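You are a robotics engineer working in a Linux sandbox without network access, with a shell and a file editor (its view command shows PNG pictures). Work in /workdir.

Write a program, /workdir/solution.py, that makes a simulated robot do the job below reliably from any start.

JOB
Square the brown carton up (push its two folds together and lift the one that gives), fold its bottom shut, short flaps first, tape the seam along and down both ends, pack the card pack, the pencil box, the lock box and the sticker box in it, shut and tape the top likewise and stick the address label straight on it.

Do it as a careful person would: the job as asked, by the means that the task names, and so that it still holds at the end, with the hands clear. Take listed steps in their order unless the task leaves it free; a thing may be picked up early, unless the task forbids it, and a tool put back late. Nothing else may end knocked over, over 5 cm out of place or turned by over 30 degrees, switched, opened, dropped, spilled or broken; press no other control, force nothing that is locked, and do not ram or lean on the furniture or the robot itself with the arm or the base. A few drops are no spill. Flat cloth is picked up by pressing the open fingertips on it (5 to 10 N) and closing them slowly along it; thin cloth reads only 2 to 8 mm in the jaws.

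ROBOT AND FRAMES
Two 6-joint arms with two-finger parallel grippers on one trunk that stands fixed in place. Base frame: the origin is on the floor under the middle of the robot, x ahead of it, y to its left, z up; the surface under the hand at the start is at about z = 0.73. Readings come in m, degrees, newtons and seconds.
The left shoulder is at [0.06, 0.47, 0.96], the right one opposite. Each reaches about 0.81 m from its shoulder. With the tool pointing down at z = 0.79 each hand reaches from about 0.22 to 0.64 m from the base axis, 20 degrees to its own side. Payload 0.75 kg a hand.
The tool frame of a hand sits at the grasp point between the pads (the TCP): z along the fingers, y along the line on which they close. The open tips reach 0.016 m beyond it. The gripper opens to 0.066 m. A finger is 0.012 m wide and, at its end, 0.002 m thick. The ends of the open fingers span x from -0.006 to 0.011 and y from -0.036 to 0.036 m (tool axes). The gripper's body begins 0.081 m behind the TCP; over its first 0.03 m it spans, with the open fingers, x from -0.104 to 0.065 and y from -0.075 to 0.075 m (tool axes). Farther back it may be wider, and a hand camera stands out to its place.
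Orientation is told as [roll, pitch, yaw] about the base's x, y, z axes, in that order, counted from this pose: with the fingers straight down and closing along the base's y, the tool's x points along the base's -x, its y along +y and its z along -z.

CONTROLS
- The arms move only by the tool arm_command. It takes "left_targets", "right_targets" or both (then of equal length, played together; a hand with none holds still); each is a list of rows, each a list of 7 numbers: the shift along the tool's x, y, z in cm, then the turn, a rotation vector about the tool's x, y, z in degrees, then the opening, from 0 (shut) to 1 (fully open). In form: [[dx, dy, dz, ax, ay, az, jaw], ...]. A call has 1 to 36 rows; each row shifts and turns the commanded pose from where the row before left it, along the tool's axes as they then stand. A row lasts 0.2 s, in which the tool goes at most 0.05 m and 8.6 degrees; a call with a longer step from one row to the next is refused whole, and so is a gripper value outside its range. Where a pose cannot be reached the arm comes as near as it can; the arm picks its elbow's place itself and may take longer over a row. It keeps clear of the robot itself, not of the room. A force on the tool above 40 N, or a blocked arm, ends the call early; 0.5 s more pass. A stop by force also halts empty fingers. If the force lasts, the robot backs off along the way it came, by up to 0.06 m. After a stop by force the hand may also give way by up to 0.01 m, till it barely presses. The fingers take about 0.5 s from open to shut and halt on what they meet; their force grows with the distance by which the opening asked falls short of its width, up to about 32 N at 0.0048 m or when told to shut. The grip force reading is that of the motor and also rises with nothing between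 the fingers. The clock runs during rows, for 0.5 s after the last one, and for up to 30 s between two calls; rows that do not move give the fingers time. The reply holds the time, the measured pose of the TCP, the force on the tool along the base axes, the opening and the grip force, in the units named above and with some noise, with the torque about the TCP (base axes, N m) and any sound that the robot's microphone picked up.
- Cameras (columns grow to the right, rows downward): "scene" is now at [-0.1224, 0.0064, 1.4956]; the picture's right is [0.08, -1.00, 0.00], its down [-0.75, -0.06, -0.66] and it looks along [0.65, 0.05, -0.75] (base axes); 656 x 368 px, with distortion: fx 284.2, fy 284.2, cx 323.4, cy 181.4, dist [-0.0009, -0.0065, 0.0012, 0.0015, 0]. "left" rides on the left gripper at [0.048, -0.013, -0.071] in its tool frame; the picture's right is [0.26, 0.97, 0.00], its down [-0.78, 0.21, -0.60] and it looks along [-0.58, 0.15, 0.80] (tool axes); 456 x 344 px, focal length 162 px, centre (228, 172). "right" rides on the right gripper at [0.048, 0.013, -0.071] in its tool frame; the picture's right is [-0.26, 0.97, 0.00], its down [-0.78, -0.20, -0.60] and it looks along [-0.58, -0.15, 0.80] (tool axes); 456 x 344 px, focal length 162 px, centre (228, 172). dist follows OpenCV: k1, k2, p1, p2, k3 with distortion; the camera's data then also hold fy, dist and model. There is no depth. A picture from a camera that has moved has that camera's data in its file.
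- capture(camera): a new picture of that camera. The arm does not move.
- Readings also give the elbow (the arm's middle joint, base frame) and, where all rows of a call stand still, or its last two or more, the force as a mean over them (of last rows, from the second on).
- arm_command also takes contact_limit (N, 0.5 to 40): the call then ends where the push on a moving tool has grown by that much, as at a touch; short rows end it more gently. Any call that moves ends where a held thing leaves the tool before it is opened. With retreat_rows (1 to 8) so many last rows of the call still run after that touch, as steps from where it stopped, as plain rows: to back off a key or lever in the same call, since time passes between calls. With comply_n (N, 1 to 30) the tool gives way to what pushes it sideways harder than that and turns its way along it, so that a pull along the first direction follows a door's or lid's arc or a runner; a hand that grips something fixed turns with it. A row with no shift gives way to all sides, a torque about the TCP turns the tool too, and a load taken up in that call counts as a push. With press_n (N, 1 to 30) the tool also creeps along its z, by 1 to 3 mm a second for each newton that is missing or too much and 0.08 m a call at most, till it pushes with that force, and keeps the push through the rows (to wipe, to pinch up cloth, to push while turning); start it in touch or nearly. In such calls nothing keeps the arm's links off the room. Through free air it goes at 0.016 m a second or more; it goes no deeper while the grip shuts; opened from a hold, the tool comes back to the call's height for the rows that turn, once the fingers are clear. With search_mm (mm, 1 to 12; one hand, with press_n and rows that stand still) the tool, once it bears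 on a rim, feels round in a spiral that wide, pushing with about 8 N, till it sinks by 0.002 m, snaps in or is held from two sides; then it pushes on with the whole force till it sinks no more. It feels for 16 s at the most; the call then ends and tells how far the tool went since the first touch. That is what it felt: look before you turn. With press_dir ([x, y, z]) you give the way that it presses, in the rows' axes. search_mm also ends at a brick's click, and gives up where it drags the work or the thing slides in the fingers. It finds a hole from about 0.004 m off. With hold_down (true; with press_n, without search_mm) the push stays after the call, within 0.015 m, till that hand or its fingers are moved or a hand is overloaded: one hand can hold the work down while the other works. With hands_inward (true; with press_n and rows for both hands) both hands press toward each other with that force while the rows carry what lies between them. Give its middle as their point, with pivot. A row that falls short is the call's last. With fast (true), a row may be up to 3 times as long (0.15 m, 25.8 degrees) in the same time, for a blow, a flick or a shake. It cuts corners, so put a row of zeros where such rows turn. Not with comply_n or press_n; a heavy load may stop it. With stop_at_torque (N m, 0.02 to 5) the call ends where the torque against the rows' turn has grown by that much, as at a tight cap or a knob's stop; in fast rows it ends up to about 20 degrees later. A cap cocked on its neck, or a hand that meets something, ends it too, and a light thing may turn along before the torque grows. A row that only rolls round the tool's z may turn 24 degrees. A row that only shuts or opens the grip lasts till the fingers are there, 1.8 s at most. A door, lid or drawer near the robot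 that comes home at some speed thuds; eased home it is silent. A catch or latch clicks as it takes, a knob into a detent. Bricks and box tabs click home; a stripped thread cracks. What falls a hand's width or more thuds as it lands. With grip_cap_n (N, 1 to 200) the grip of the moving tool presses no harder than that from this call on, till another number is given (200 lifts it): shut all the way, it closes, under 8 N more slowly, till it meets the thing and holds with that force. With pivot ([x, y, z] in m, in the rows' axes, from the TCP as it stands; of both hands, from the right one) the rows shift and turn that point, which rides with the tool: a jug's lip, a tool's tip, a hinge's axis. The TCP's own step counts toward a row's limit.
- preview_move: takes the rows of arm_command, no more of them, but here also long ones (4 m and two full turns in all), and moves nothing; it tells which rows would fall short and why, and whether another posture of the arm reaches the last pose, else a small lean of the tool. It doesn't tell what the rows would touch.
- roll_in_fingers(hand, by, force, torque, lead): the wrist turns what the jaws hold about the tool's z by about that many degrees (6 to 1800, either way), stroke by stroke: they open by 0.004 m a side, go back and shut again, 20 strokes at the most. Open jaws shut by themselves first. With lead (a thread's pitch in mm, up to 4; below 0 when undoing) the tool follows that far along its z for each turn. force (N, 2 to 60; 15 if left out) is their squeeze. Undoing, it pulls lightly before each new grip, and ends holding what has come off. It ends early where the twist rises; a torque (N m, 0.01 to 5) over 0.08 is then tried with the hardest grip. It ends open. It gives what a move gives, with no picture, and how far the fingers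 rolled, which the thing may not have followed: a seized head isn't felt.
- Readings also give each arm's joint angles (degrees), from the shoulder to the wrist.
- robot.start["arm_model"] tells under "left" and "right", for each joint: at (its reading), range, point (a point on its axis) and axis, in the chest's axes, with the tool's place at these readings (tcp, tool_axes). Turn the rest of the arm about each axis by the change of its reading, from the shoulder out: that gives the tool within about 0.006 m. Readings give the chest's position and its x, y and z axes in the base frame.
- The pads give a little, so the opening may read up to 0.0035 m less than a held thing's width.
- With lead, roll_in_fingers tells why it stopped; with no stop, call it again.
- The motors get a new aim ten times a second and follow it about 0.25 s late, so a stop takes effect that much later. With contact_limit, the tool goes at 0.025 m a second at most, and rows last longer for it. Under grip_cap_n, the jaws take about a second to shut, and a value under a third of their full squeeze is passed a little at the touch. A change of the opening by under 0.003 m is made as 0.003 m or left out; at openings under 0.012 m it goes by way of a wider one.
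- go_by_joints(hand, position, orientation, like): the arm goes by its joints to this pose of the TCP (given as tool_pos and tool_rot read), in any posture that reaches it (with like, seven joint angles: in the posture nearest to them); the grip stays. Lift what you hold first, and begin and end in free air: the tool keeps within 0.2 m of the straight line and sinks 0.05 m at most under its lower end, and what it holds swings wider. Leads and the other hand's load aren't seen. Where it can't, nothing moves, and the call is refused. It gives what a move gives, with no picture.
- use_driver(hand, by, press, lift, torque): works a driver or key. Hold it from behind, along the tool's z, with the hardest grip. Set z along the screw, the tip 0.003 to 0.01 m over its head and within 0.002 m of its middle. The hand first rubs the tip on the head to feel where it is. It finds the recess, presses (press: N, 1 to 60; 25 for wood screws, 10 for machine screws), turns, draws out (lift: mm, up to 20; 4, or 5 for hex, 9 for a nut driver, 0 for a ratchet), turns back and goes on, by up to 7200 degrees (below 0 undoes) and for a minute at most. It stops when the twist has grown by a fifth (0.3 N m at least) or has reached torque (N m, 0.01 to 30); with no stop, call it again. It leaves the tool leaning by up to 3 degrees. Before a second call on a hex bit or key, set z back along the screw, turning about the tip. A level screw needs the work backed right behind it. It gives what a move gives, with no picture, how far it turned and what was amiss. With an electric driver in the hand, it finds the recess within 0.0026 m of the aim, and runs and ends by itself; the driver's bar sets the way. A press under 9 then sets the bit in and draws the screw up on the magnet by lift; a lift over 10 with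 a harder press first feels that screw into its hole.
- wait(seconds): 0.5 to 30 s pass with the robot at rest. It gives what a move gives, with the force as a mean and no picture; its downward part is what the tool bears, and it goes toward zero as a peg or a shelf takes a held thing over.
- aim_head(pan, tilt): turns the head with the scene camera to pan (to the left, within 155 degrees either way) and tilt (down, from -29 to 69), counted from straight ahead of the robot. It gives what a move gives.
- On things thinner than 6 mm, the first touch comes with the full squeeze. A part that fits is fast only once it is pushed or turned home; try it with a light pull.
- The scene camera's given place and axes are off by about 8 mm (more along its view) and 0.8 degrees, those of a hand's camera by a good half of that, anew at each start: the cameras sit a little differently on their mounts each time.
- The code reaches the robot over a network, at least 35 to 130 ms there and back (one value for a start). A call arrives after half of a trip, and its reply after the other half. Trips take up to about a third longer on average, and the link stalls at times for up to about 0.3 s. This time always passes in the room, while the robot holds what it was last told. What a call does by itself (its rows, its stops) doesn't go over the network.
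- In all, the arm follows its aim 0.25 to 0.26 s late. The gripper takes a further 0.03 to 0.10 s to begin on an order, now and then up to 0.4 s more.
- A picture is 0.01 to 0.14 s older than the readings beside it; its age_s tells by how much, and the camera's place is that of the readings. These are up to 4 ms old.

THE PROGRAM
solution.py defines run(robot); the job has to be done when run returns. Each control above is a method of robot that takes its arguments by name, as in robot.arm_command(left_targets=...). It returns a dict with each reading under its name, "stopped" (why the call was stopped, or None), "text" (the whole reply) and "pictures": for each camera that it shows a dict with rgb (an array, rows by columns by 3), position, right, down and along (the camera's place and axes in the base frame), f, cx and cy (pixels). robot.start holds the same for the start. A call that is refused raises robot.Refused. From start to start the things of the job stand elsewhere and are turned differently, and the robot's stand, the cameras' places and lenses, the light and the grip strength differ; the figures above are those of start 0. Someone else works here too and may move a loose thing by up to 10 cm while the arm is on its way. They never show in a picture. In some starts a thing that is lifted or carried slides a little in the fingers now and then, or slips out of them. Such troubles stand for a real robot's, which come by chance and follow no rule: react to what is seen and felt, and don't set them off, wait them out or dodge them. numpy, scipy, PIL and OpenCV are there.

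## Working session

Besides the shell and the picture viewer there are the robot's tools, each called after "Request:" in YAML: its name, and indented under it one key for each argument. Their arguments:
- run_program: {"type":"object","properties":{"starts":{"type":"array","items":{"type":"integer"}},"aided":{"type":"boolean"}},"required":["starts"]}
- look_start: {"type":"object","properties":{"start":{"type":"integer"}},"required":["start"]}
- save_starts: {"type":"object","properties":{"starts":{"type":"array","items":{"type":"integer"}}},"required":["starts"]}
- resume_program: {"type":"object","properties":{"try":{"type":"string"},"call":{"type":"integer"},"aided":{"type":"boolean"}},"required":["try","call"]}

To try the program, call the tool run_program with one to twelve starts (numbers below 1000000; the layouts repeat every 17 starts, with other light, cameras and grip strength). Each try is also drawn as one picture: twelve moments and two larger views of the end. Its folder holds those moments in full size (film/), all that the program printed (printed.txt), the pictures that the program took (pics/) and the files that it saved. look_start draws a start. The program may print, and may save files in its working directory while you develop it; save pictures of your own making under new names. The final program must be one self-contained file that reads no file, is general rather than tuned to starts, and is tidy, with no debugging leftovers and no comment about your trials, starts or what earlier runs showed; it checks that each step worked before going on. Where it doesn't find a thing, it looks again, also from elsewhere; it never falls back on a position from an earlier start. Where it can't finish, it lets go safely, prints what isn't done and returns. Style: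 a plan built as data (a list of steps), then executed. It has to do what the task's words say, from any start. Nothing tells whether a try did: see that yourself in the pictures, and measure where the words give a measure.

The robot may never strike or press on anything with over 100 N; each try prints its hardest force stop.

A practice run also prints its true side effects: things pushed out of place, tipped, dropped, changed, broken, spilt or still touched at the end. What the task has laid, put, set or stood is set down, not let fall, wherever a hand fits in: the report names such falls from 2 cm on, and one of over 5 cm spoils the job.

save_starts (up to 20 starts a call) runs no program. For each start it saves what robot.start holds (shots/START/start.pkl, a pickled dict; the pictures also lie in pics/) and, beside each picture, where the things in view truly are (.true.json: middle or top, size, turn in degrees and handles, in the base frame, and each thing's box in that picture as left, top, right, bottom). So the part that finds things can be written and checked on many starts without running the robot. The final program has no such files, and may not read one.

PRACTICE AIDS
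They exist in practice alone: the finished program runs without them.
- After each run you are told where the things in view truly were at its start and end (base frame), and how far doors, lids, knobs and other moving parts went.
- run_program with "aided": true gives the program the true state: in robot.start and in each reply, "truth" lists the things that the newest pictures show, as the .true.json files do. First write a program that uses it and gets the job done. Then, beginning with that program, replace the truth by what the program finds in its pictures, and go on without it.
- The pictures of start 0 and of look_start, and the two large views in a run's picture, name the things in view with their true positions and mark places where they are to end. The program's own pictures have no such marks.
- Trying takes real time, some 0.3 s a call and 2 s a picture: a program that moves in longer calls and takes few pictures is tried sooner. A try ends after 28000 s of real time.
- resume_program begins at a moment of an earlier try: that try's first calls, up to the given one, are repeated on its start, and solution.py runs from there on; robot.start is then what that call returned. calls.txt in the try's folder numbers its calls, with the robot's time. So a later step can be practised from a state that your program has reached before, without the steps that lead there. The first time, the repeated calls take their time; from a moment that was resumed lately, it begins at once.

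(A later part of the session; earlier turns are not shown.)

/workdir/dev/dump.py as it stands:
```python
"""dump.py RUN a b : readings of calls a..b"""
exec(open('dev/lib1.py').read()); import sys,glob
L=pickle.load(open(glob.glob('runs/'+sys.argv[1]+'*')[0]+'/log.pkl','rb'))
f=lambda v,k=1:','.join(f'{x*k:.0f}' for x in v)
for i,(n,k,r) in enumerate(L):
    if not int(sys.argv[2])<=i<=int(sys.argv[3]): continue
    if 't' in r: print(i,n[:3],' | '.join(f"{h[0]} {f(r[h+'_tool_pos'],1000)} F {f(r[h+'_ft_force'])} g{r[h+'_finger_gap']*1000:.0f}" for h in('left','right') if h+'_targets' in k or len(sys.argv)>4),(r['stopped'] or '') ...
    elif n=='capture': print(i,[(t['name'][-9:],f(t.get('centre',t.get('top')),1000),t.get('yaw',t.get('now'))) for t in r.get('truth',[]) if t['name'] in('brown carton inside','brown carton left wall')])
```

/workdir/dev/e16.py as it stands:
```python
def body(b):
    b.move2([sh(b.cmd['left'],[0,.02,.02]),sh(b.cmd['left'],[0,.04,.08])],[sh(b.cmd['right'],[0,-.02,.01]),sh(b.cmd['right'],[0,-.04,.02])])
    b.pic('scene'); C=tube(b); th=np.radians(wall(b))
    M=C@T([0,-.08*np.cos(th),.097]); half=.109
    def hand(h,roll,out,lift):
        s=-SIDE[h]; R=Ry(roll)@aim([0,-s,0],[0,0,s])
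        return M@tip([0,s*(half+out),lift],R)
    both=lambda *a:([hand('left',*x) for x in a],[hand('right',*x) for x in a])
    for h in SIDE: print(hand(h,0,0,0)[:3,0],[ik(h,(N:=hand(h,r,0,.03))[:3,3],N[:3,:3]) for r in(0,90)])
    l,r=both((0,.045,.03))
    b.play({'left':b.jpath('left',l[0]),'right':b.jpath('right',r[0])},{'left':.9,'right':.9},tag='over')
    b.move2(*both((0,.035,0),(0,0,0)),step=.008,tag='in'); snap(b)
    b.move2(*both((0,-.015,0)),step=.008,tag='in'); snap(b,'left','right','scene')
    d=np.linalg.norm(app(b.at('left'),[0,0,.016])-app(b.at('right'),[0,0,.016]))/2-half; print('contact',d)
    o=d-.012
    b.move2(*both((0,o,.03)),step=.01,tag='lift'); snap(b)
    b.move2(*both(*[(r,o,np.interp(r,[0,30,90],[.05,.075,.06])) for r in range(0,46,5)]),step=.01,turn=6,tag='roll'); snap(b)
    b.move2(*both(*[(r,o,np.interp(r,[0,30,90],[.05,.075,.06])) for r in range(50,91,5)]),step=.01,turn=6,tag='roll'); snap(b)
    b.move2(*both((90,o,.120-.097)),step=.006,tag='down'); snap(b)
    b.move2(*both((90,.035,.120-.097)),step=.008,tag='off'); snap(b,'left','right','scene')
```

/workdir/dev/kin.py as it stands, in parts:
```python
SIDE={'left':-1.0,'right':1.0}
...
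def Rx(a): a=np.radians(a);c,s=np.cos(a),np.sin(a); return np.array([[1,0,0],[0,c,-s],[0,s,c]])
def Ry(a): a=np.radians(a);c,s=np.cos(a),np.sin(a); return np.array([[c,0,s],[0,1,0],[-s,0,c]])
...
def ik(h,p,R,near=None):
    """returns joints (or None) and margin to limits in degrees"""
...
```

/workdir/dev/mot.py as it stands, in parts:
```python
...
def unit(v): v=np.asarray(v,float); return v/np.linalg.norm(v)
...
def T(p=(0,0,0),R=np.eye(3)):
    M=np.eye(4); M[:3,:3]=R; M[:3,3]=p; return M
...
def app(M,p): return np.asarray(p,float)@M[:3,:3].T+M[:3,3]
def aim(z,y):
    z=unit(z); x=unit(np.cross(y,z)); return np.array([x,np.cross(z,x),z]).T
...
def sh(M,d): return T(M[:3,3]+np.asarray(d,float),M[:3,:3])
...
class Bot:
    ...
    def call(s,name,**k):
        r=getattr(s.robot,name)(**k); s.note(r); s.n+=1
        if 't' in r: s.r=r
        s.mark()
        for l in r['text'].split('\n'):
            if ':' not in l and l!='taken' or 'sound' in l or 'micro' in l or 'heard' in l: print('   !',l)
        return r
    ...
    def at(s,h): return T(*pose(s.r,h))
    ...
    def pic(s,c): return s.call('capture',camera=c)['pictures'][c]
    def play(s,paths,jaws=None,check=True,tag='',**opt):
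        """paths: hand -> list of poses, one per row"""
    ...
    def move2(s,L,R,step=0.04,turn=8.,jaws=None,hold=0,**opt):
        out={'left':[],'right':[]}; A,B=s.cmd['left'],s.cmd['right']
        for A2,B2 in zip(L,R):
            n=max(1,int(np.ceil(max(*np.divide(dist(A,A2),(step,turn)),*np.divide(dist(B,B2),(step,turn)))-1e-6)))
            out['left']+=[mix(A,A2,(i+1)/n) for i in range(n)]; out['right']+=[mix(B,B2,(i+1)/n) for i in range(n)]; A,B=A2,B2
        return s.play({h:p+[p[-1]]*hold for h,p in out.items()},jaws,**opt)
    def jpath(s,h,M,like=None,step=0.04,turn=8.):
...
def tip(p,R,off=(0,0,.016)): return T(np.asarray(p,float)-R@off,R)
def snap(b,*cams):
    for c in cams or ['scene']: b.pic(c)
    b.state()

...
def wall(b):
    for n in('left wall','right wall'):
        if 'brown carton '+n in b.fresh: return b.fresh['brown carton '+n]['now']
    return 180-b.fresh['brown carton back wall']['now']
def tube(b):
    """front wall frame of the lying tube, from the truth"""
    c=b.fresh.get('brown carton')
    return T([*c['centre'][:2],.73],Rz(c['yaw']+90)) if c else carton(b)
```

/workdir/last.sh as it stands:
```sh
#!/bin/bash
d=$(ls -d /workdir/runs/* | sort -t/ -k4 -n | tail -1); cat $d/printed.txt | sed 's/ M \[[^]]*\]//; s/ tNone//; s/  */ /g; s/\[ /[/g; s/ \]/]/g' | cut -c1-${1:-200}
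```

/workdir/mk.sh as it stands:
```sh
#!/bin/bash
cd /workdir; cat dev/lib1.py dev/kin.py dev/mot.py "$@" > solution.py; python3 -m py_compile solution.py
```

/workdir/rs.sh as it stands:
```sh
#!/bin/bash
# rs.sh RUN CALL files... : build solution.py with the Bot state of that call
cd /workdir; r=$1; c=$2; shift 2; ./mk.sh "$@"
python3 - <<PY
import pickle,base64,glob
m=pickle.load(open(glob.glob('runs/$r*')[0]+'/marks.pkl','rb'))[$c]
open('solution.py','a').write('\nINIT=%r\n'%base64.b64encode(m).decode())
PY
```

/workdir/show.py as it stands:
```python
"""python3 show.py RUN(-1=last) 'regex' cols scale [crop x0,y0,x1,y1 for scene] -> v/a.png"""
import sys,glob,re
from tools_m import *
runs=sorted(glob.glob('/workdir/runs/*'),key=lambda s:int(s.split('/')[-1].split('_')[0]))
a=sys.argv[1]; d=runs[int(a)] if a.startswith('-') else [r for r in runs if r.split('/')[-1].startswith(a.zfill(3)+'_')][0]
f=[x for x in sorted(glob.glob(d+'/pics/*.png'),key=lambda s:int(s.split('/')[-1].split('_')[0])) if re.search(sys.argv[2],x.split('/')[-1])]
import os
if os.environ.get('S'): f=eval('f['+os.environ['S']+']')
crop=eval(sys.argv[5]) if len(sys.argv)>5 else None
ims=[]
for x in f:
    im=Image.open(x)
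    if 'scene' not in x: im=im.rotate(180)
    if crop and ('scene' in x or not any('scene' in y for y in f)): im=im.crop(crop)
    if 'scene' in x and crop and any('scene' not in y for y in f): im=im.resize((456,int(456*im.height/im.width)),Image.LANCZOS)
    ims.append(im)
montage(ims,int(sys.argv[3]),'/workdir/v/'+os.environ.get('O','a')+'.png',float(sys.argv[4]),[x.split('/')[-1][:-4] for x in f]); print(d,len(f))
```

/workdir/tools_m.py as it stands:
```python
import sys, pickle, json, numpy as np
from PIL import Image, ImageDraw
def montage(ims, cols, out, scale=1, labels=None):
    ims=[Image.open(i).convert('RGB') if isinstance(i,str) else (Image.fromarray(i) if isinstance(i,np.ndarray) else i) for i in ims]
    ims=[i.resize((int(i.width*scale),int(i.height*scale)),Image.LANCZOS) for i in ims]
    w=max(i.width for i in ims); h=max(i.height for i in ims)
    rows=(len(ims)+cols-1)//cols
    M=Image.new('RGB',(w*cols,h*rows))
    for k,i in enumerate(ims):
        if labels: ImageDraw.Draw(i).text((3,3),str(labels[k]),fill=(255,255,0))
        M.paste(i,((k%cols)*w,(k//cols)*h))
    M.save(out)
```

```bash
cd /workdir; sed -i 's/R=Ry(roll)@aim(\[0,-s,0\],\[0,0,s\])/R=Ry(roll)@aim([0,-s,0],[0,0,-s])@Ry(-25*np.sin(np.radians(roll)))/; s/print(hand(h,0,0,0)\[:3,0\],/print(hand(h,90,0,0)[:3,2],/' dev/e16.py; ./rs.sh 019 47 dev/e16.py; python3 - <<'EOF'
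exec(open('/workdir/dev/lib1.py').read()+open('/workdir/dev/kin.py').read()+open('/workdir/dev/mot.py').read())
for h in SIDE:
    s=-SIDE[h]
    for roll in(0,45,90):
        R=Ry(roll)@aim([0,-s,0],[0,0,-s])@Ry(-25*np.sin(np.radians(roll))); p=np.array([.41,-.06+s*.125,.85]); print(h,roll,R[:,0],R[:,2],ik(h,p,R))
EOF
```

```text
left 0 [-1.  0.  0.] [ 0. -1.  0.] (array([ 30.395,  48.371, 103.442, 117.339,  76.173, -65.191]), np.float64(21.628945178672495))
left 45 [-0.674 -0.304  0.674] [ 0.215 -0.953 -0.215] (array([ 34.96 ,  38.459, 113.463, 129.168,  58.046, -24.446]), np.float64(31.54087013648231))
left 90 [-0.    -0.423  0.906] [ 0.    -0.906 -0.423] (array([ 32.62 ,  36.207, 104.508,  98.241,  50.472,  43.743]), np.float64(33.79329103258451))
right 0 [-1.  0.  0.] [0. 1. 0.] (array([ 13.697,  44.807, 114.442, 102.839,  85.188, -69.791]), np.float64(25.19290570386211))
right 45 [-0.674  0.304  0.674] [ 0.215  0.953 -0.215] (array([ 17.142,  34.16 , 125.694, 114.289,  68.347, -27.635]), np.float64(35.84036754582226))
right 90 [-0.     0.423  0.906] [ 0.     0.906 -0.423] (array([ 16.55 ,  30.598, 116.989,  89.434,  60.32 ,  36.257]), np.float64(39.402360523889705))
```

Request:
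resume_program:
  try: "019_start12"
  call: 47
  aided: true

```text
start 12: the program ran to its end; ended at 96 s after 21 calls; force stops 0; side effects: none; picture: runs/025_start12/film.png
truly, at the start (base frame, m): card pack middle [0.282, 0.125, 0.742], turned -87.0 degrees; brown carton inside top [0.347, -0.075, 0.808], turned -90.0 degrees; pencil box middle [0.469, 0.301, 0.739], turned 163.0 degrees; lock box middle [0.365, 0.3, 0.746], turned 152.0 degrees; sticker box middle [0.468, 0.176, 0.744], turned 128.0 degrees; address label middle [0.53, 0.16, 0.806], turned -90.0 degrees; brown carton left bottom flap middle [0.307, -0.045, 0.738], turned to 0.0 degrees (shut 90.0, open 0.0); brown carton front bottom flap middle [0.303, -0.075, 0.732], turned to 0.0 degrees (shut 90.0, open 0.0); brown carton left wall middle [0.387, -0.045, 0.738], turned to 2.0 degrees (shut 90.0, open 0.0); brown carton back bottom flap middle [0.303, -0.225, 0.741], turned to 0.0 degrees (shut 90.0, open 0.0); brown carton back wall middle [0.387, -0.225, 0.741], turned to 178.0 degrees (shut 90.0, open 0.0); brown carton left top flap middle [0.467, -0.045, 0.738], turned to 0.0 degrees (shut 90.0, open 0.0); brown carton front top flap middle [0.471, -0.075, 0.732], turned to 0.0 degrees (shut 90.0, open 0.0); label feeder middle [0.583, 0.16, 0.767], turned -90.0 degrees; brown carton back top flap middle [0.471, -0.225, 0.741], turned to 0.0 degrees (shut 90.0, open 0.0)
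truly, at the end (base frame, m): brown carton middle [0.422, -0.044, 0.851], turned -106.0 degrees; card pack middle [0.282, 0.125, 0.742], turned -87.0 degrees; pencil box middle [0.469, 0.301, 0.739], turned 163.0 degrees; lock box middle [0.365, 0.3, 0.746], turned 152.0 degrees; sticker box middle [0.475, 0.167, 0.744], turned 132.0 degrees; address label middle [0.53, 0.16, 0.806], turned -90.0 degrees; brown carton right wall middle [0.468, -0.168, 0.851], turned to 89.0 degrees (shut 90.0, open 0.0); brown carton right bottom flap middle [0.467, -0.168, 0.931], turned to 0.1 degrees (shut 90.0, open 0.0); brown carton right top flap middle [0.467, -0.168, 0.772], turned to 0.0 degrees (shut 90.0, open 0.0); brown carton left wall middle [0.525, 0.037, 0.851], turned to 89.0 degrees (shut 90.0, open 0.0); brown carton left bottom flap middle [0.525, 0.037, 0.931], turned to 1.0 degrees (shut 90.0, open 0.0); brown carton left top flap middle [0.525, 0.038, 0.772], turned to -0.8 degrees (shut 90.0, open 0.0); brown carton front bottom flap middle [0.423, -0.044, 0.935], turned to 1.1 degrees (shut 90.0, open 0.0); brown carton front top flap middle [0.422, -0.043, 0.768], turned to -1.3 degrees (shut 90.0, open 0.0); label feeder middle [0.583, 0.16, 0.767], turned -90.0 degrees; brown carton back wall middle [0.57, -0.087, 0.851], turned to 91.0 degrees (shut 90.0, open 0.0)
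truly, parts that move: brown carton left bottom flap turns from 90 (shut) to 0 (open) degrees: 0 at the start, 0 to 1 on the way, 1 at the end; brown carton front bottom flap turns from 90 (shut) to 0 (open) degrees: 0 at the start, 0 to 1.1 on the way, 1.1 at the end; brown carton left wall turns from 90 (shut) to 0 (open) degrees: 2 at the start, 2 to 115.8 on the way, 89 at the end; brown carton back bottom flap turns from 90 (shut) to 0 (open) degrees: 0 at the start, 0 to 0 on the way, 0 at the end; brown carton back wall turns from 90 (shut) to 0 (open) degrees: 178 at the start, 64.2 to 178 on the way, 91 at the end; brown carton left top flap turns from 90 (shut) to 0 (open) degrees: 0 at the start, -0.8 to 0 on the way, -0.8 at the end; brown carton front top flap turns from 90 (shut) to 0 (open) degrees: 0 at the start, -7.6 to 0.8 on the way, -1.3 at the end; brown carton back top flap turns from 90 (shut) to 0 (open) degrees: 0 at the start, 0 to 0 on the way, 0 at the end
381, -0.059, 0.907] y-92.0 t
#61 92s roll l at 412,49,898 err 1,3,5 F -6,4,3 gap 58.8 q 35,30,103,95,47,52
#61 92s roll r at 416,-176,895 err 1,-1,1 F -4,-1,1 gap 58.8 q 17,25,115,86,61,45
   TRUE  LW=115 carton[0.401, -0.047, 0.851] y-119.0 t90
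#63 94s down l at 421,43,896 err 11,-4,39 F -6,7,22 gap 58.5 q 34,33,101,100,49,46
#63 94s down r at 420,-180,860 err 5,-5,3 F -2,-4,3 gap 58.8 q 17,31,114,88,61,39
   TRUE  FTF=-8 LW=116 carton[0.41, -0.052, 0.851] y-119.0 t90
#65 96s off l at 410,92,853 err -0,-2,-4 F 4,-2,-4 gap 58.8 q 30,34,109,97,52,43
#65 96s off r at 418,-220,854 err 3,3,-3 F 4,2,-3 gap 58.8 q 11,31,116,84,65,37
   TRUE  LW=89 carton[0.422, -0.044, 0.851] y-106.0 t90
real 41
```

```bash
cd /workdir; ./last.sh 140 | tail -28; python3 show.py -1 '.' 5 .66 [200,90,520,300]
```

```text
#48 77s r at 395,-300,882 err 3,3,-6 F 4,4,-1 gap 45.9 q 27,12,110,1,58,-62
[0.016 -0.906 -0.423] [(array([31.155, 47.17 , 104.041, 118.852, 75.149, -65.052]), np.float64(22.829561147290768)), (array([33.51 , 34.333,
[-0.016 0.906 -0.423] [(array([12.751, 44.051, 113.305, 100.868, 85.503, -67.784]), np.float64(25.948853135150898)), (array([15.802, 29.106,
#50 81s over l at 407,103,861 err -2,-3,4 F -3,1,3 gap 58.8 q 26,44,110,114,78,-67
#50 81s over r at 419,-232,861 err 3,3,4 F 2,2,1 gap 58.8 q 6,44,114,95,88,-68
#51 83s in l at 415,66,832 err 5,5,5 F -5,5,4 gap 58.8 q 30,51,102,119,76,-67
#51 83s in r at 420,-192,831 err 6,-3,4 F -5,-3,4 gap 59.2 q 12,49,111,102,86,-71
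 TRUE LW=81 carton[0.413, -0.041, 0.732] y-89.0 t0
#53 84s in l at 426,62,832 err 16,16,5 F -5,14,8 gap 58.5 q 30,52,101,120,75,-67
#53 84s in r at 426,-187,831 err 11,-13,4 F -6,-10,7 gap 58.1 q 13,50,110,103,86,-70
 TRUE LW=88 carton[0.422, -0.053, 0.732] y-90.0 t0
contact -0.0006321205530432777
#57 86s lift l at 426,62,847 err 16,14,-10 F 5,4,-6 gap 59.2 q 30,49,102,120,73,-64
#57 86s lift r at 426,-187,851 err 12,-10,-6 F 4,-6,-6 gap 58.8 q 13,46,112,103,85,-68
 TRUE LW=88 carton[0.421, -0.053, 0.749] y-90.0 t1
#59 89s roll l at 426,65,892 err 19,18,-10 F 6,4,-5 gap 58.8 q 35,32,113,129,51,-19
#59 89s roll r at 426,-190,897 err 15,-14,-5 F 4,-7,-6 gap 58.8 q 16,26,125,112,65,-19
 TRUE LW=94 carton[0.355, -0.055, 0.825] y-92.0 t45 inside[0.381, -0.059, 0.907] y-92.0 t
#61 92s roll l at 412,49,898 err 1,3,5 F -6,4,3 gap 58.8 q 35,30,103,95,47,52
#61 92s roll r at 416,-176,895 err 1,-1,1 F -4,-1,1 gap 58.8 q 17,25,115,86,61,45
 TRUE LW=115 carton[0.401, -0.047, 0.851] y-119.0 t90
#63 94s down l at 421,43,896 err 11,-4,39 F -6,7,22 gap 58.5 q 34,33,101,100,49,46
#63 94s down r at 420,-180,860 err 5,-5,3 F -2,-4,3 gap 58.8 q 17,31,114,88,61,39
 TRUE FTF=-8 LW=116 carton[0.41, -0.052, 0.851] y-119.0 t90
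#65 96s off l at 410,92,853 err -0,-2,-4 F 4,-2,-4 gap 58.8 q 30,34,109,97,52,43
#65 96s off r at 418,-220,854 err 3,3,-3 F 4,2,-3 gap 58.8 q 11,31,116,84,65,37
 TRUE LW=89 carton[0.422, -0.044, 0.851] y-106.0 t90
real 41 
/workdir/runs/025_start12 13
```

View /workdir/v/a.png

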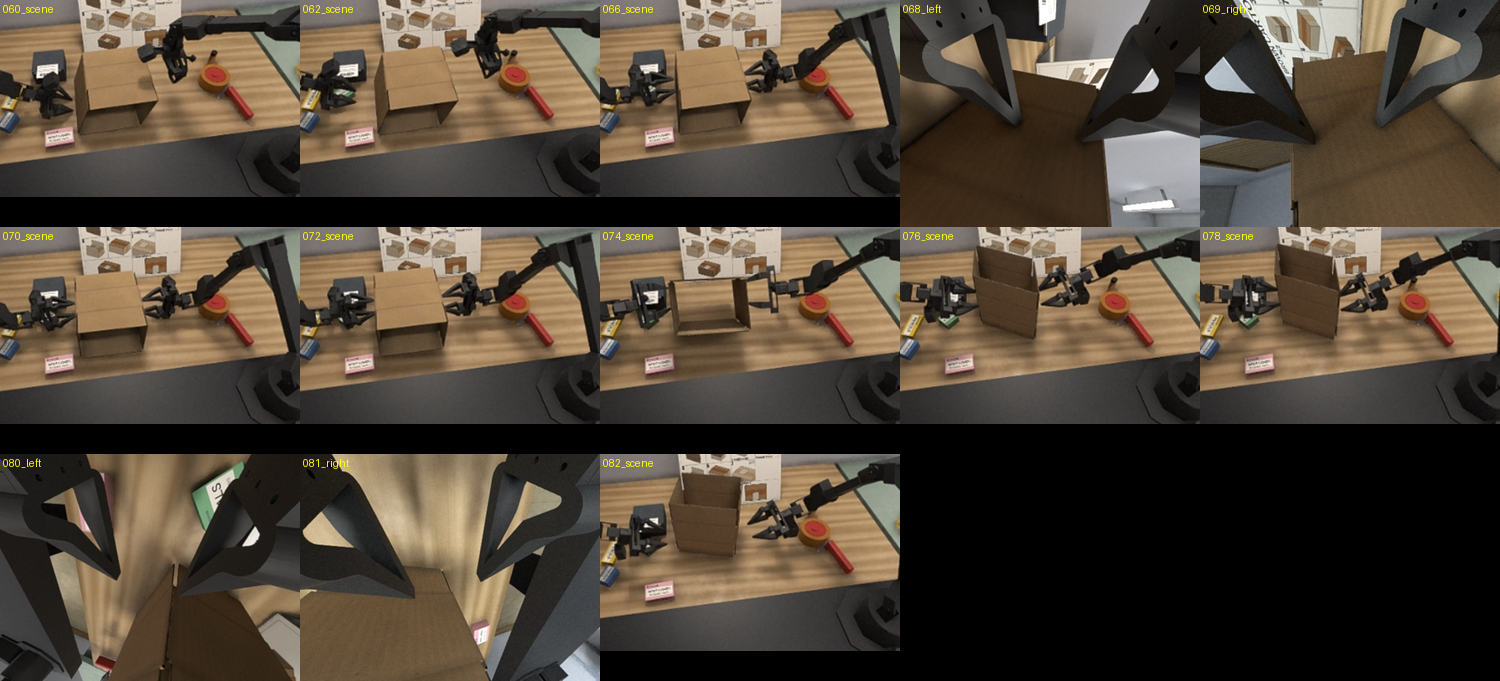

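```bash
cd /workdir; python3 show.py -1 '068_left|069_right|074_scene|076_scene' 2 1.5 [240,110,440,260]; python3 dev/dump.py 025 53 54 | cut -c1-250
```

```text
/workdir/runs/025_start12 4
```

View /workdir/v/a.png

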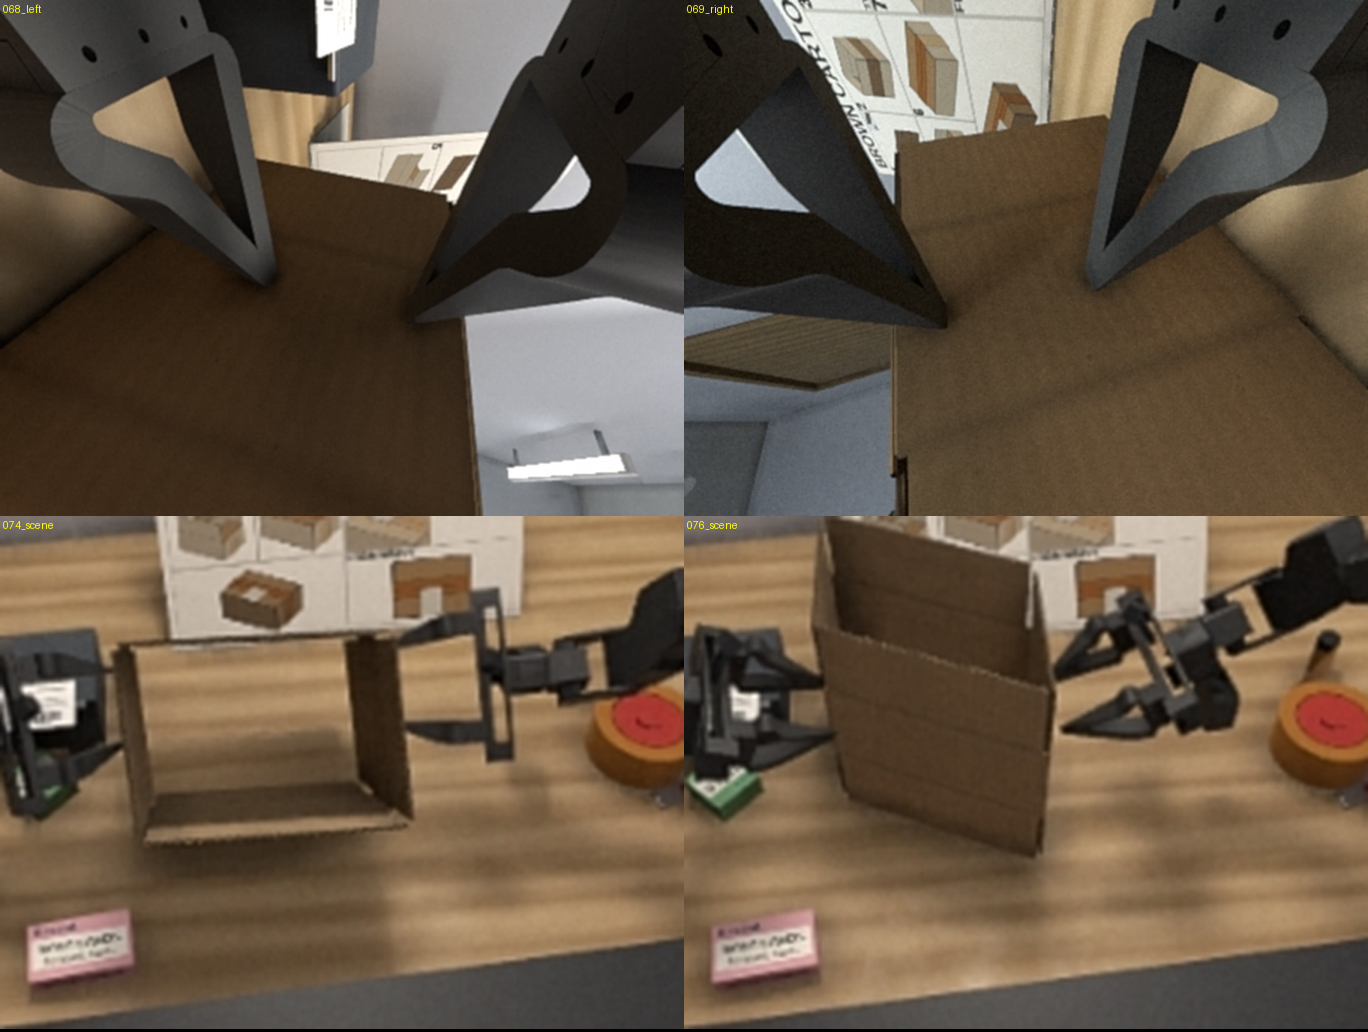

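```bash
cd /workdir
cat >> dev/mot.py <<'EOF'
def stand(b):
    """frame of a standing carton from the truth: origin on the table under its middle, y along the seam, z up"""
    f=b.truth; g=lambda n:np.array(f['brown carton '+n]['centre'])
    l,r=g('left wall'),g('right wall'); y=unit((l-r)*[1,1,0])
    return T([*(l+r)[:2]/2,.73],np.array([np.cross(y,Z),y,Z]).T)
EOF
cat > dev/e16.py <<'EOF'
def body(b):
    b.move2([sh(b.cmd['left'],[0,.02,.02]),sh(b.cmd['left'],[0,.04,.08])],[sh(b.cmd['right'],[0,-.02,.01]),sh(b.cmd['right'],[0,-.04,.02])])
    b.pic('scene'); C=tube(b); th=np.radians(wall(b)); zg=.086
    M=C@T([0,-.08*np.cos(th),zg]); half=.109
    def hand(h,roll,out,lift):
        s=-SIDE[h]; R=Ry(roll)@aim([0,-s,0],[0,0,-s])@Ry(-25*np.sin(np.radians(roll)))
        return M@tip([0,s*(half+out),lift],R)
    both=lambda *a:([hand('left',*x) for x in a],[hand('right',*x) for x in a])
    l,r=both((0,.045,.03))
    b.play({'left':b.jpath('left',l[0]),'right':b.jpath('right',r[0])},{'left':.7,'right':.7},tag='over')
    b.move2(*both((0,.035,0),(0,0,0),(0,-.012,0)),step=.008,tag='in'); snap(b)
    d=np.linalg.norm(app(b.at('left'),[0,0,.016])-app(b.at('right'),[0,0,.016]))/2-half; print('contact',d)
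    o=d-.011
    b.move2(*both((0,o,.03),*[(r,o,np.interp(r,[0,30,90],[.05,.08,.07])) for r in range(0,91,5)]),step=.012,turn=6,tag='roll'); snap(b)
    b.move2(*both((90,o,.120-zg)),step=.006,tag='down'); snap(b)
    b.move2(*both((90,.035,.120-zg)),step=.008,tag='off'); snap(b)
    S=stand(b); print(S)
    def short(h,a,r=.06,out=0):
        s=-SIDE[h]; t=np.interp(a,[0,90],[55,25]); u=np.radians(a)
        R=aim([0,-s,0],[s,0,0]); R=Rx(s*(90-t))@R
        return S@tip([0,s*(.105-r*np.sin(u)+(.004+out)*np.cos(u)),.164+r*np.cos(u)+(.004+out)*np.sin(u)],R)
    two=lambda *a:([short('left',*x) for x in a],[short('right',*x) for x in a])
    l,r=two((0,.06,.03)); b.play({'left':b.jpath('left',l[0]),'right':b.jpath('right',r[0])},{'left':.5,'right':.5},tag='over')
    for a0,a1 in(0,45),(45,90):
        b.move2(*two(*[(a,.06) for a in range(a0,a1+1,15)]),step=.012,tag='fold'); snap(b)
    b.move2(*two((90,.06,.09)),step=.015,tag='up'); snap(b)
    b.move2(*two((90,.045,0),(120,.045)),step=.012,tag='over'); snap(b)
    b.move2(*two((90,.045,0),(90,.045,.09)),step=.015,tag='up'); snap(b)
EOF
./rs.sh 019 47 dev/e16.py
```

```text
(no output)
```

Request:
resume_program:
  try: "019_start12"
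  call: 47
  aided: true

```text
start 12: the program ran to its end; ended at 104 s after 16 calls; force stops 0; side effects: parcel right is still touched; parcel right bottom is still touched; parcel left bottom is still touched; picture: runs/026_start12/film.png
truly, at the start (base frame, m): card pack middle [0.282, 0.125, 0.742], turned -87.0 degrees; brown carton inside top [0.347, -0.075, 0.808], turned -90.0 degrees; pencil box middle [0.469, 0.301, 0.739], turned 163.0 degrees; lock box middle [0.365, 0.3, 0.746], turned 152.0 degrees; sticker box middle [0.468, 0.176, 0.744], turned 128.0 degrees; address label middle [0.53, 0.16, 0.806], turned -90.0 degrees; brown carton left bottom flap middle [0.307, -0.045, 0.738], turned to 0.0 degrees (shut 90.0, open 0.0); brown carton front bottom flap middle [0.303, -0.075, 0.732], turned to 0.0 degrees (shut 90.0, open 0.0); brown carton left wall middle [0.387, -0.045, 0.738], turned to 2.0 degrees (shut 90.0, open 0.0); brown carton back bottom flap middle [0.303, -0.225, 0.741], turned to 0.0 degrees (shut 90.0, open 0.0); brown carton back wall middle [0.387, -0.225, 0.741], turned to 178.0 degrees (shut 90.0, open 0.0); brown carton left top flap middle [0.467, -0.045, 0.738], turned to 0.0 degrees (shut 90.0, open 0.0); brown carton front top flap middle [0.471, -0.075, 0.732], turned to 0.0 degrees (shut 90.0, open 0.0); label feeder middle [0.583, 0.16, 0.767], turned -90.0 degrees; brown carton back top flap middle [0.471, -0.225, 0.741], turned to 0.0 degrees (shut 90.0, open 0.0)
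truly, at the end (base frame, m): brown carton middle [0.375, -0.031, 0.851], turned -46.0 degrees; card pack middle [0.282, 0.125, 0.742], turned -87.0 degrees; brown carton inside top [0.431, 0.022, 0.891], turned -46.0 degrees; pencil box middle [0.469, 0.301, 0.739], turned 163.0 degrees; lock box middle [0.365, 0.3, 0.746], turned 152.0 degrees; sticker box middle [0.485, 0.171, 0.744], turned 139.0 degrees; address label middle [0.541, 0.148, 0.805], turned -89.0 degrees; brown carton back bottom flap middle [0.52, -0.077, 0.935], turned to -1.3 degrees (shut 90.0, open 0.0); brown carton right bottom flap middle [0.52, -0.131, 0.931], turned to 1.6 degrees (shut 90.0, open 0.0); brown carton left bottom flap middle [0.375, 0.022, 0.931], turned to 2.1 degrees (shut 90.0, open 0.0); brown carton front bottom flap middle [0.375, -0.031, 0.935], turned to -1.3 degrees (shut 90.0, open 0.0); brown carton right wall middle [0.52, -0.132, 0.851], turned to 26.8 degrees (shut 90.0, open 0.0); brown carton back wall middle [0.52, -0.078, 0.851], turned to 153.2 degrees (shut 90.0, open 0.0); brown carton left wall middle [0.376, 0.023, 0.851], turned to 26.8 degrees (shut 90.0, open 0.0); brown carton right top flap middle [0.519, -0.132, 0.772], turned to -0.0 degrees (shut 90.0, open 0.0); brown carton front top flap middle [0.376, -0.031, 0.768], turned to 0.4 degrees (shut 90.0, open 0.0)
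truly, parts that move: brown carton left bottom flap turns from 90 (shut) to 0 (open) degrees: 0 at the start, 0 to 2.6 on the way, 2.1 at the end; brown carton front bottom flap turns from 90 (shut) to 0 (open) degrees: 0 at the start, -1.3 to 1.1 on the way, -1.3 at the end; brown carton left wall turns from 90 (shut) to 0 (open) degrees: 2 at the start, 2 to 115.3 on the way, 26.8 at the end; brown carton back bottom flap turns from 90 (shut) to 0 (open) degrees: 0 at the start, -1.3 to 0.1 on the way, -1.3 at the end; brown carton back wall turns from 90 (shut) to 0 (open) degrees: 178 at the start, 64.7 to 178 on the way, 153.2 at the end; brown carton left top flap turns from 90 (shut) to 0 (open) degrees: 0 at the start, 0 to 0 on the way, 0 at the end; brown carton front top flap turns from 90 (shut) to 0 (open) degrees: 0 at the start, 0 to 0.8 on the way, 0.4 at the end; brown carton back top flap turns from 90 (shut) to 0 (open) degrees: 0 at the start, -0.3 to 0.6 on the way, -0.3 at the end
all last):
  File "solution.py", line 176, in run
    try: body(b)
         ~~~~^^^
  File "solution.py", line 240, in body
    b.move2(*two((90,.06,.09)),step=.015,tag='up'); snap(b)
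    ~~~~~~~^^^^^^^^^^^^^^^^^^^^^^^^^^^^^^^^^^^^^^^
  File "solution.py", line 145, in move2
    return s.play({h:p+[p[-1]]*hold for h,p in out.items()},jaws,**opt)
           ~~~~~~^^^^^^^^^^^^^^^^^^^^^^^^^^^^^^^^^^^^^^^^^^^^^^^^^^^^^^
  File "solution.py", line 106, in play
    if m<0: raise Unreachable(f'{h} {tag} row {i}/{n} {M[:3,3]} {q2} {m:.1f}')
            ^^^^^^^^^^^^^^^^^^^^^^^^^^^^^^^^^^^^^^^^^^^^^^^^^^^^^^^^^^^^^^^^^^
<run_path>.Unreachable: left up row 1/6 [ 0.461 -0.005  0.943] None -5.4
real 44
```

```bash
cd /workdir; ./last.sh 140 | tail -48; python3 show.py -1 '.' 5 1 [220,70,520,270]
```

```text
#48 77s l at 400,132,810 err 2,-1,-3 F 4,-2,-4 gap 45.9 q 28,33,111,81,43,-130
#48 77s r at 395,-300,882 err 3,3,-6 F 4,4,-1 gap 45.9 q 27,12,110,1,58,-62
#50 81s over l at 407,102,850 err -2,-3,4 F -3,2,3 gap 45.9 q 26,46,109,114,79,-68
#50 81s over r at 418,-231,850 err 3,3,4 F 2,2,1 gap 45.9 q 6,46,113,95,89,-69
#51 84s in l at 429,69,819 err 19,20,3 F -17,18,10 gap 45.5 q 30,54,100,121,76,-68
#51 84s in r at 423,-183,821 err 9,-6,5 F -4,-5,5 gap 46.2 q 14,52,109,103,86,-71
 TRUE LW=85 carton[0.417, -0.044, 0.732] y-89.0 t0
contact 0.0011860400916162417
#53 89s roll l at 411,52,894 err 0,3,1 F -5,5,2 gap 45.9 q 34,31,103,95,47,52
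#53 89s roll r at 416,-180,894 err 1,-2,1 F -5,-0,1 gap 45.9 q 17,25,115,86,61,44
 TRUE LW=115 carton[0.361, -0.049, 0.854] y-119.0 t91 inside[0.429, -0.087, 0.893] y-119.0 t
#55 91s down l at 412,53,859 err 2,3,2 F -4,4,2 gap 45.9 q 34,35,103,98,48,47
#55 91s down r at 416,-180,859 err 2,-2,2 F -4,-3,3 gap 45.9 q 17,30,115,89,61,39
 TRUE LW=115 carton[0.365, -0.047, 0.851] y-120.0 t90 inside[0.431, -0.086, 0.891] y-120.0 t
#57 93s off l at 411,93,852 err 1,-1,-5 F 5,-4,-4 gap 45.9 q 30,34,108,97,52,43
#57 93s off r at 418,-219,854 err 3,4,-2 F 4,2,-3 gap 45.9 q 11,30,117,84,64,37
 TRUE LW=89 carton[0.372, -0.027, 0.851] y-110.0 t90 inside[0.444, -0.053, 0.891] y-110.0 t
[[0.94 0.341 0. 0.444]
 [-0.341 0.94 0. -0.053]
 [0. 0. 1. 0.73]
 [0. 0. 0. 1.]]
#59 99s over l at 493,89,965 err -2,-1,2 F -9,3,-1 gap 32.9 q 25,42,59,56,79,-96
#59 99s over r at 397,-198,963 err 6,-2,-0 F 5,1,-2 gap 32.9 q 23,1,126,80,38,-107
#60 101s fold l at 474,23,953 err 5,6,1 F -10,8,-1 gap 32.9 q 36,48,44,39,78,-79
#60 101s fold r at 421,-131,952 err 3,-6,0 F -5,-5,-1 gap 32.9 q 34,11,106,41,35,-64
 TRUE LBF=3 LW=41 RBF=2 carton[0.366, -0.022, 0.851] y-62.0 t90 inside[0.433, 0.015, 0.891] y-62.0 t
#62 104s fold l at 468,0,916 err 7,5,4 F -8,9,-1 gap 32.9 q 42,58,26,23,86,-67
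#62 104s fold r at 429,-108,913 err 3,-6,1 F -6,-5,0 gap 32.9 q 40,22,92,17,45,-39
 TRUE LBF=2 LW=27 RBF=2 carton[0.375, -0.031, 0.851] y-46.0 t90 inside[0.431, 0.022, 0.891] y-46.0 t
Traceback (most recent call last):
 File "solution.py", line 176, in run
 try: body(b)
 ~~~~^^^
 File "solution.py", line 240, in body
 b.move2(*two((90,.06,.09)),step=.015,tag='up'); snap(b)
 ~~~~~~~^^^^^^^^^^^^^^^^^^^^^^^^^^^^^^^^^^^^^^^
 File "solution.py", line 145, in move2
 return s.play({h:p+[p[-1]]*hold for h,p in out.items()},jaws,**opt)
 ~~~~~~^^^^^^^^^^^^^^^^^^^^^^^^^^^^^^^^^^^^^^^^^^^^^^^^^^^^^^
 File "solution.py", line 106, in play
 if m<0: raise Unreachable(f'{h} {tag} row {i}/{n} {M[:3,3]} {q2} {m:.1f}')
 ^^^^^^^^^^^^^^^^^^^^^^^^^^^^^^^^^^^^^^^^^^^^^^^^^^^^^^^^^^^^^^^^^^
<run_path>.Unreachable: left up row 1/6 [0.461 -0.005 0.943] None -5.4
real 44 
/workdir/runs/026_start12 8
```

View /workdir/v/a.png

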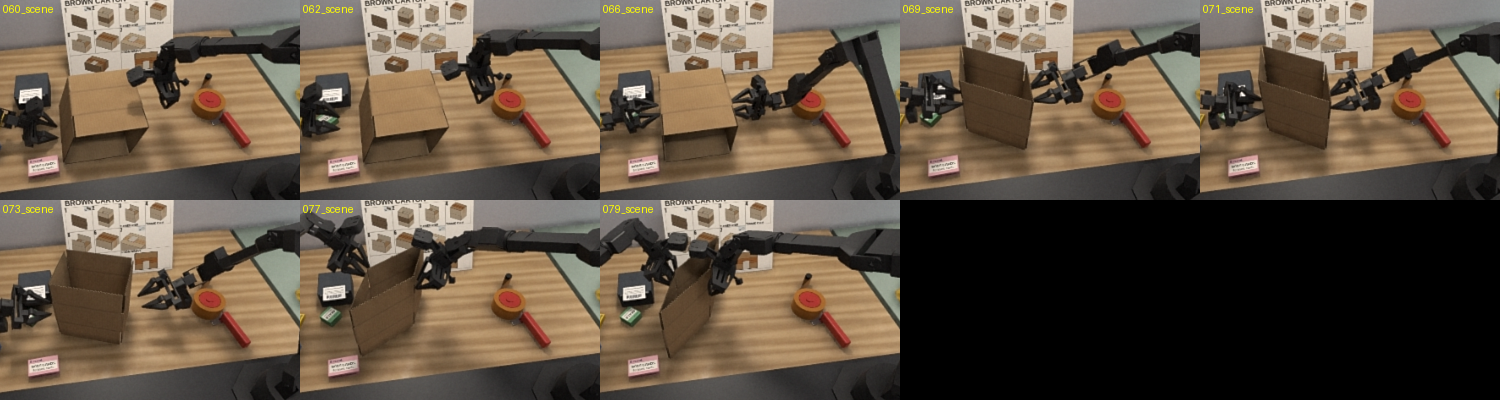

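```bash
cd /workdir
cat > dev/e17.py <<'EOF'
def body(b):
    b.pic('scene'); S=stand(b)
    def short(h,a,r=.06,out=0):
        s=-SIDE[h]; t=np.interp(a,[0,90],[70,45]); u=np.radians(a)
        R=aim([0,-s,0],[s,0,0]); R=Rx(s*(90-t))@R
        return S@tip([0,s*(.105-r*np.sin(u)+(.004+out)*np.cos(u)),.164+r*np.cos(u)+(.004+out)*np.sin(u)],R)
    two=lambda *a:([short('left',*x) for x in a],[short('right',*x) for x in a])
    l,r=two((0,.055,.03)); b.play({'left':b.jpath('left',l[0]),'right':b.jpath('right',r[0])},{'left':.9,'right':.9},tag='over')
    b.move2(*two((0,.055,.005)),step=.012,tag='near'); snap(b,'left','right','scene')
    for a in 4,8,12,18,26,36:
        b.move2(*two((a,.055)),step=.012,tag='fold'); snap(b)
        if a in(8,18): b.pic('left'); b.pic('right'); b.call('wait',seconds=3); snap(b)
EOF
./rs.sh 026 58 dev/e17.py
```

```text
(no output)
```

Request:
resume_program:
  try: "026_start12"
  call: 58
  aided: true

```text
start 12: the program ran to its end; ended at 114 s after 26 calls; force stops 0; side effects: parcel left bottom is still touched; parcel right bottom is still touched; picture: runs/027_start12/film.png
truly, at the start (base frame, m): card pack middle [0.282, 0.125, 0.742], turned -87.0 degrees; brown carton inside top [0.347, -0.075, 0.808], turned -90.0 degrees; pencil box middle [0.469, 0.301, 0.739], turned 163.0 degrees; lock box middle [0.365, 0.3, 0.746], turned 152.0 degrees; sticker box middle [0.468, 0.176, 0.744], turned 128.0 degrees; address label middle [0.53, 0.16, 0.806], turned -90.0 degrees; brown carton left bottom flap middle [0.307, -0.045, 0.738], turned to 0.0 degrees (shut 90.0, open 0.0); brown carton front bottom flap middle [0.303, -0.075, 0.732], turned to 0.0 degrees (shut 90.0, open 0.0);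 brown carton left wall middle [0.387, -0.045, 0.738], turned to 2.0 degrees (shut 90.0, open 0.0); brown carton back bottom flap middle [0.303, -0.225, 0.741], turned to 0.0 degrees (shut 90.0, open 0.0); brown carton back wall middle [0.387, -0.225, 0.741], turned to 178.0 degrees (shut 90.0, open 0.0); brown carton left top flap middle [0.467, -0.045, 0.738], turned to 0.0 degrees (shut 90.0, open 0.0); brown carton front top flap middle [0.471, -0.075, 0.732], turned to 0.0 degrees (shut 90.0, open 0.0); label feeder middle [0.583, 0.16, 0.767], turned -90.0 degrees; brown carton back top flap middle [0.471, -0.225, 0.741], turned to 0.0 degrees (shut 90.0, open 0.0)
truly, at the end (base frame, m): brown carton middle [0.374, -0.03, 0.851], turned -62.0 degrees; card pack middle [0.282, 0.125, 0.742], turned -87.0 degrees; brown carton inside top [0.441, 0.006, 0.891], turned -62.0 degrees; pencil box middle [0.469, 0.301, 0.739], turned 163.0 degrees; lock box middle [0.365, 0.3, 0.746], turned 152.0 degrees; sticker box middle [0.485, 0.171, 0.744], turned 139.0 degrees; address label middle [0.541, 0.148, 0.805], turned -89.0 degrees; brown carton right bottom flap middle [0.497, -0.14, 0.931], turned to 2.8 degrees (shut 90.0, open 0.0); brown carton left bottom flap middle [0.399, 0.046, 0.931], turned to 3.5 degrees (shut 90.0, open 0.0); brown carton front bottom flap middle [0.373, -0.03, 0.935], turned to -0.3 degrees (shut 90.0, open 0.0); brown carton back bottom flap middle [0.523, -0.063, 0.935], turned to 0.0 degrees (shut 90.0, open 0.0); brown carton right wall middle [0.497, -0.141, 0.851], turned to 48.6 degrees (shut 90.0, open 0.0); brown carton left wall middle [0.399, 0.048, 0.851], turned to 48.6 degrees (shut 90.0, open 0.0); brown carton back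 wall middle [0.523, -0.063, 0.851], turned to 131.4 degrees (shut 90.0, open 0.0); brown carton right top flap middle [0.497, -0.141, 0.772], turned to -0.0 degrees (shut 90.0, open 0.0); brown carton front top flap middle [0.374, -0.03, 0.768], turned to 0.7 degrees (shut 90.0, open 0.0)
truly, parts that move: brown carton left bottom flap turns from 90 (shut) to 0 (open) degrees: 0 at the start, 0 to 3.6 on the way, 3.5 at the end; brown carton front bottom flap turns from 90 (shut) to 0 (open) degrees: 0 at the start, -0.3 to 1.1 on the way, -0.3 at the end; brown carton left wall turns from 90 (shut) to 0 (open) degrees: 2 at the start, 2 to 115.3 on the way, 48.6 at the end; brown carton back bottom flap turns from 90 (shut) to 0 (open) degrees: 0 at the start, 0 to 0.1 on the way, 0 at the end; brown carton back wall turns from 90 (shut) to 0 (open) degrees: 178 at the start, 64.7 to 178 on the way, 131.4 at the end; brown carton left top flap turns from 90 (shut) to 0 (open) degrees: 0 at the start, 0 to 0 on the way, 0 at the end; brown carton front top flap turns from 90 (shut) to 0 (open) degrees: 0 at the start, 0 to 0.8 on the way, 0.7 at the end; brown carton back top flap turns from 90 (shut) to 0 (open) degrees: 0 at the start, 0 to 0.6 on the way, 0.6 at the end
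,126,105,40,-131
   TRUE  LBF=4 LW=65 RBF=3 carton[0.381, -0.026, 0.851] y-82.0 t90
   TRUE  LBF=4 LW=65 RBF=3 carton[0.381, -0.026, 0.851] y-82.0 t90
#81 113s fold l at 481,46,949 err 4,6,-4 F -4,3,-1 gap 58.8 q 28,46,60,65,75,-100
#81 113s fold r at 413,-152,954 err 3,-6,1 F -4,-2,1 gap 58.8 q 28,9,123,101,37,-126
   TRUE  LBF=4 LW=56 RBF=3 carton[0.378, -0.027, 0.851] y-72.0 t90 inside[0.451, -0.004, 0.891] y-72.0 t
#83 114s fold l at 478,37,948 err 4,6,-1 F -7,5,0 gap 58.8 q 30,46,58,62,74,-98
#83 114s fold r at 416,-144,950 err 4,-6,1 F -4,-4,0 gap 58.8 q 29,10,121,96,35,-120
   TRUE  LBF=4 LW=49 RBF=3 carton[0.374, -0.03, 0.851] y-62.0 t90 inside[0.441, 0.006, 0.891] y-62.0 t
real 38
```

```bash
cd /workdir; ./last.sh 140 | tail -48; python3 show.py -1 'left|right' 4 .8
```

```text
#60 99s over l at 494,90,957 err -2,-1,2 F -8,3,1 gap 58.8 q 22,46,64,72,82,-107
#60 99s over r at 396,-200,954 err 6,-2,-1 F 4,2,-1 gap 58.8 q 19,7,133,109,50,-139
#61 100s near l at 489,72,955 err 1,4,1 F -8,4,0 gap 58.8 q 24,46,64,72,79,-107
#61 100s near r at 401,-180,956 err 1,-5,2 F -4,-2,0 gap 58.8 q 22,8,131,111,48,-139
 TRUE LW=84 carton[0.373, -0.021, 0.851] y-108.0 t90 inside[0.446, -0.044, 0.891] y-108.0 t
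#65 101s fold l at 487,64,957 err 2,5,2 F -9,5,0 gap 58.8 q 25,46,63,71,78,-106
#65 101s fold r at 405,-172,956 err 2,-5,1 F -5,-4,-0 gap 58.8 q 24,8,129,111,46,-138
 TRUE LBF=2 LW=82 carton[0.382, -0.021, 0.851] y-103.0 t90
#67 102s fold l at 488,63,954 err 5,7,-1 F -7,4,-0 gap 58.8 q 25,46,62,70,78,-105
#67 102s fold r at 407,-168,955 err 3,-6,-0 F -4,-4,-0 gap 58.8 q 24,8,128,109,44,-135
 TRUE LBF=2 LW=81 RBF=2 carton[0.384, -0.024, 0.851] y-100.0 t90
 TRUE LBF=3 LW=81 RBF=3 carton[0.384, -0.024, 0.851] y-99.0 t90
#73 107s fold l at 488,60,953 err 6,8,-2 F -7,4,-0 gap 58.8 q 26,46,62,69,77,-104
#73 107s fold r at 408,-165,955 err 3,-6,0 F -3,-3,0 gap 58.8 q 25,8,127,107,42,-133
 TRUE LBF=4 LW=75 RBF=3 carton[0.38, -0.024, 0.851] y-93.0 t90
#75 108s fold l at 485,54,953 err 5,7,-1 F -7,4,0 gap 58.8 q 27,46,61,68,77,-102
#75 108s fold r at 411,-160,956 err 3,-6,1 F -5,-4,0 gap 58.8 q 26,9,126,105,40,-131
 TRUE LBF=4 LW=65 RBF=3 carton[0.381, -0.026, 0.851] y-82.0 t90
 TRUE LBF=4 LW=65 RBF=3 carton[0.381, -0.026, 0.851] y-82.0 t90
#81 113s fold l at 481,46,949 err 4,6,-4 F -4,3,-1 gap 58.8 q 28,46,60,65,75,-100
#81 113s fold r at 413,-152,954 err 3,-6,1 F -4,-2,1 gap 58.8 q 28,9,123,101,37,-126
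 TRUE LBF=4 LW=56 RBF=3 carton[0.378, -0.027, 0.851] y-72.0 t90 inside[0.451, -0.004, 0.891] y-72.0 t
#83 114s fold l at 478,37,948 err 4,6,-1 F -7,5,0 gap 58.8 q 30,46,58,62,74,-98
#83 114s fold r at 416,-144,950 err 4,-6,1 F -4,-4,0 gap 58.8 q 29,10,121,96,35,-120
 TRUE LBF=4 LW=49 RBF=3 carton[0.374, -0.03, 0.851] y-62.0 t90 inside[0.441, 0.006, 0.891] y-62.0 t
real 38 
/workdir/runs/027_start12 6
```

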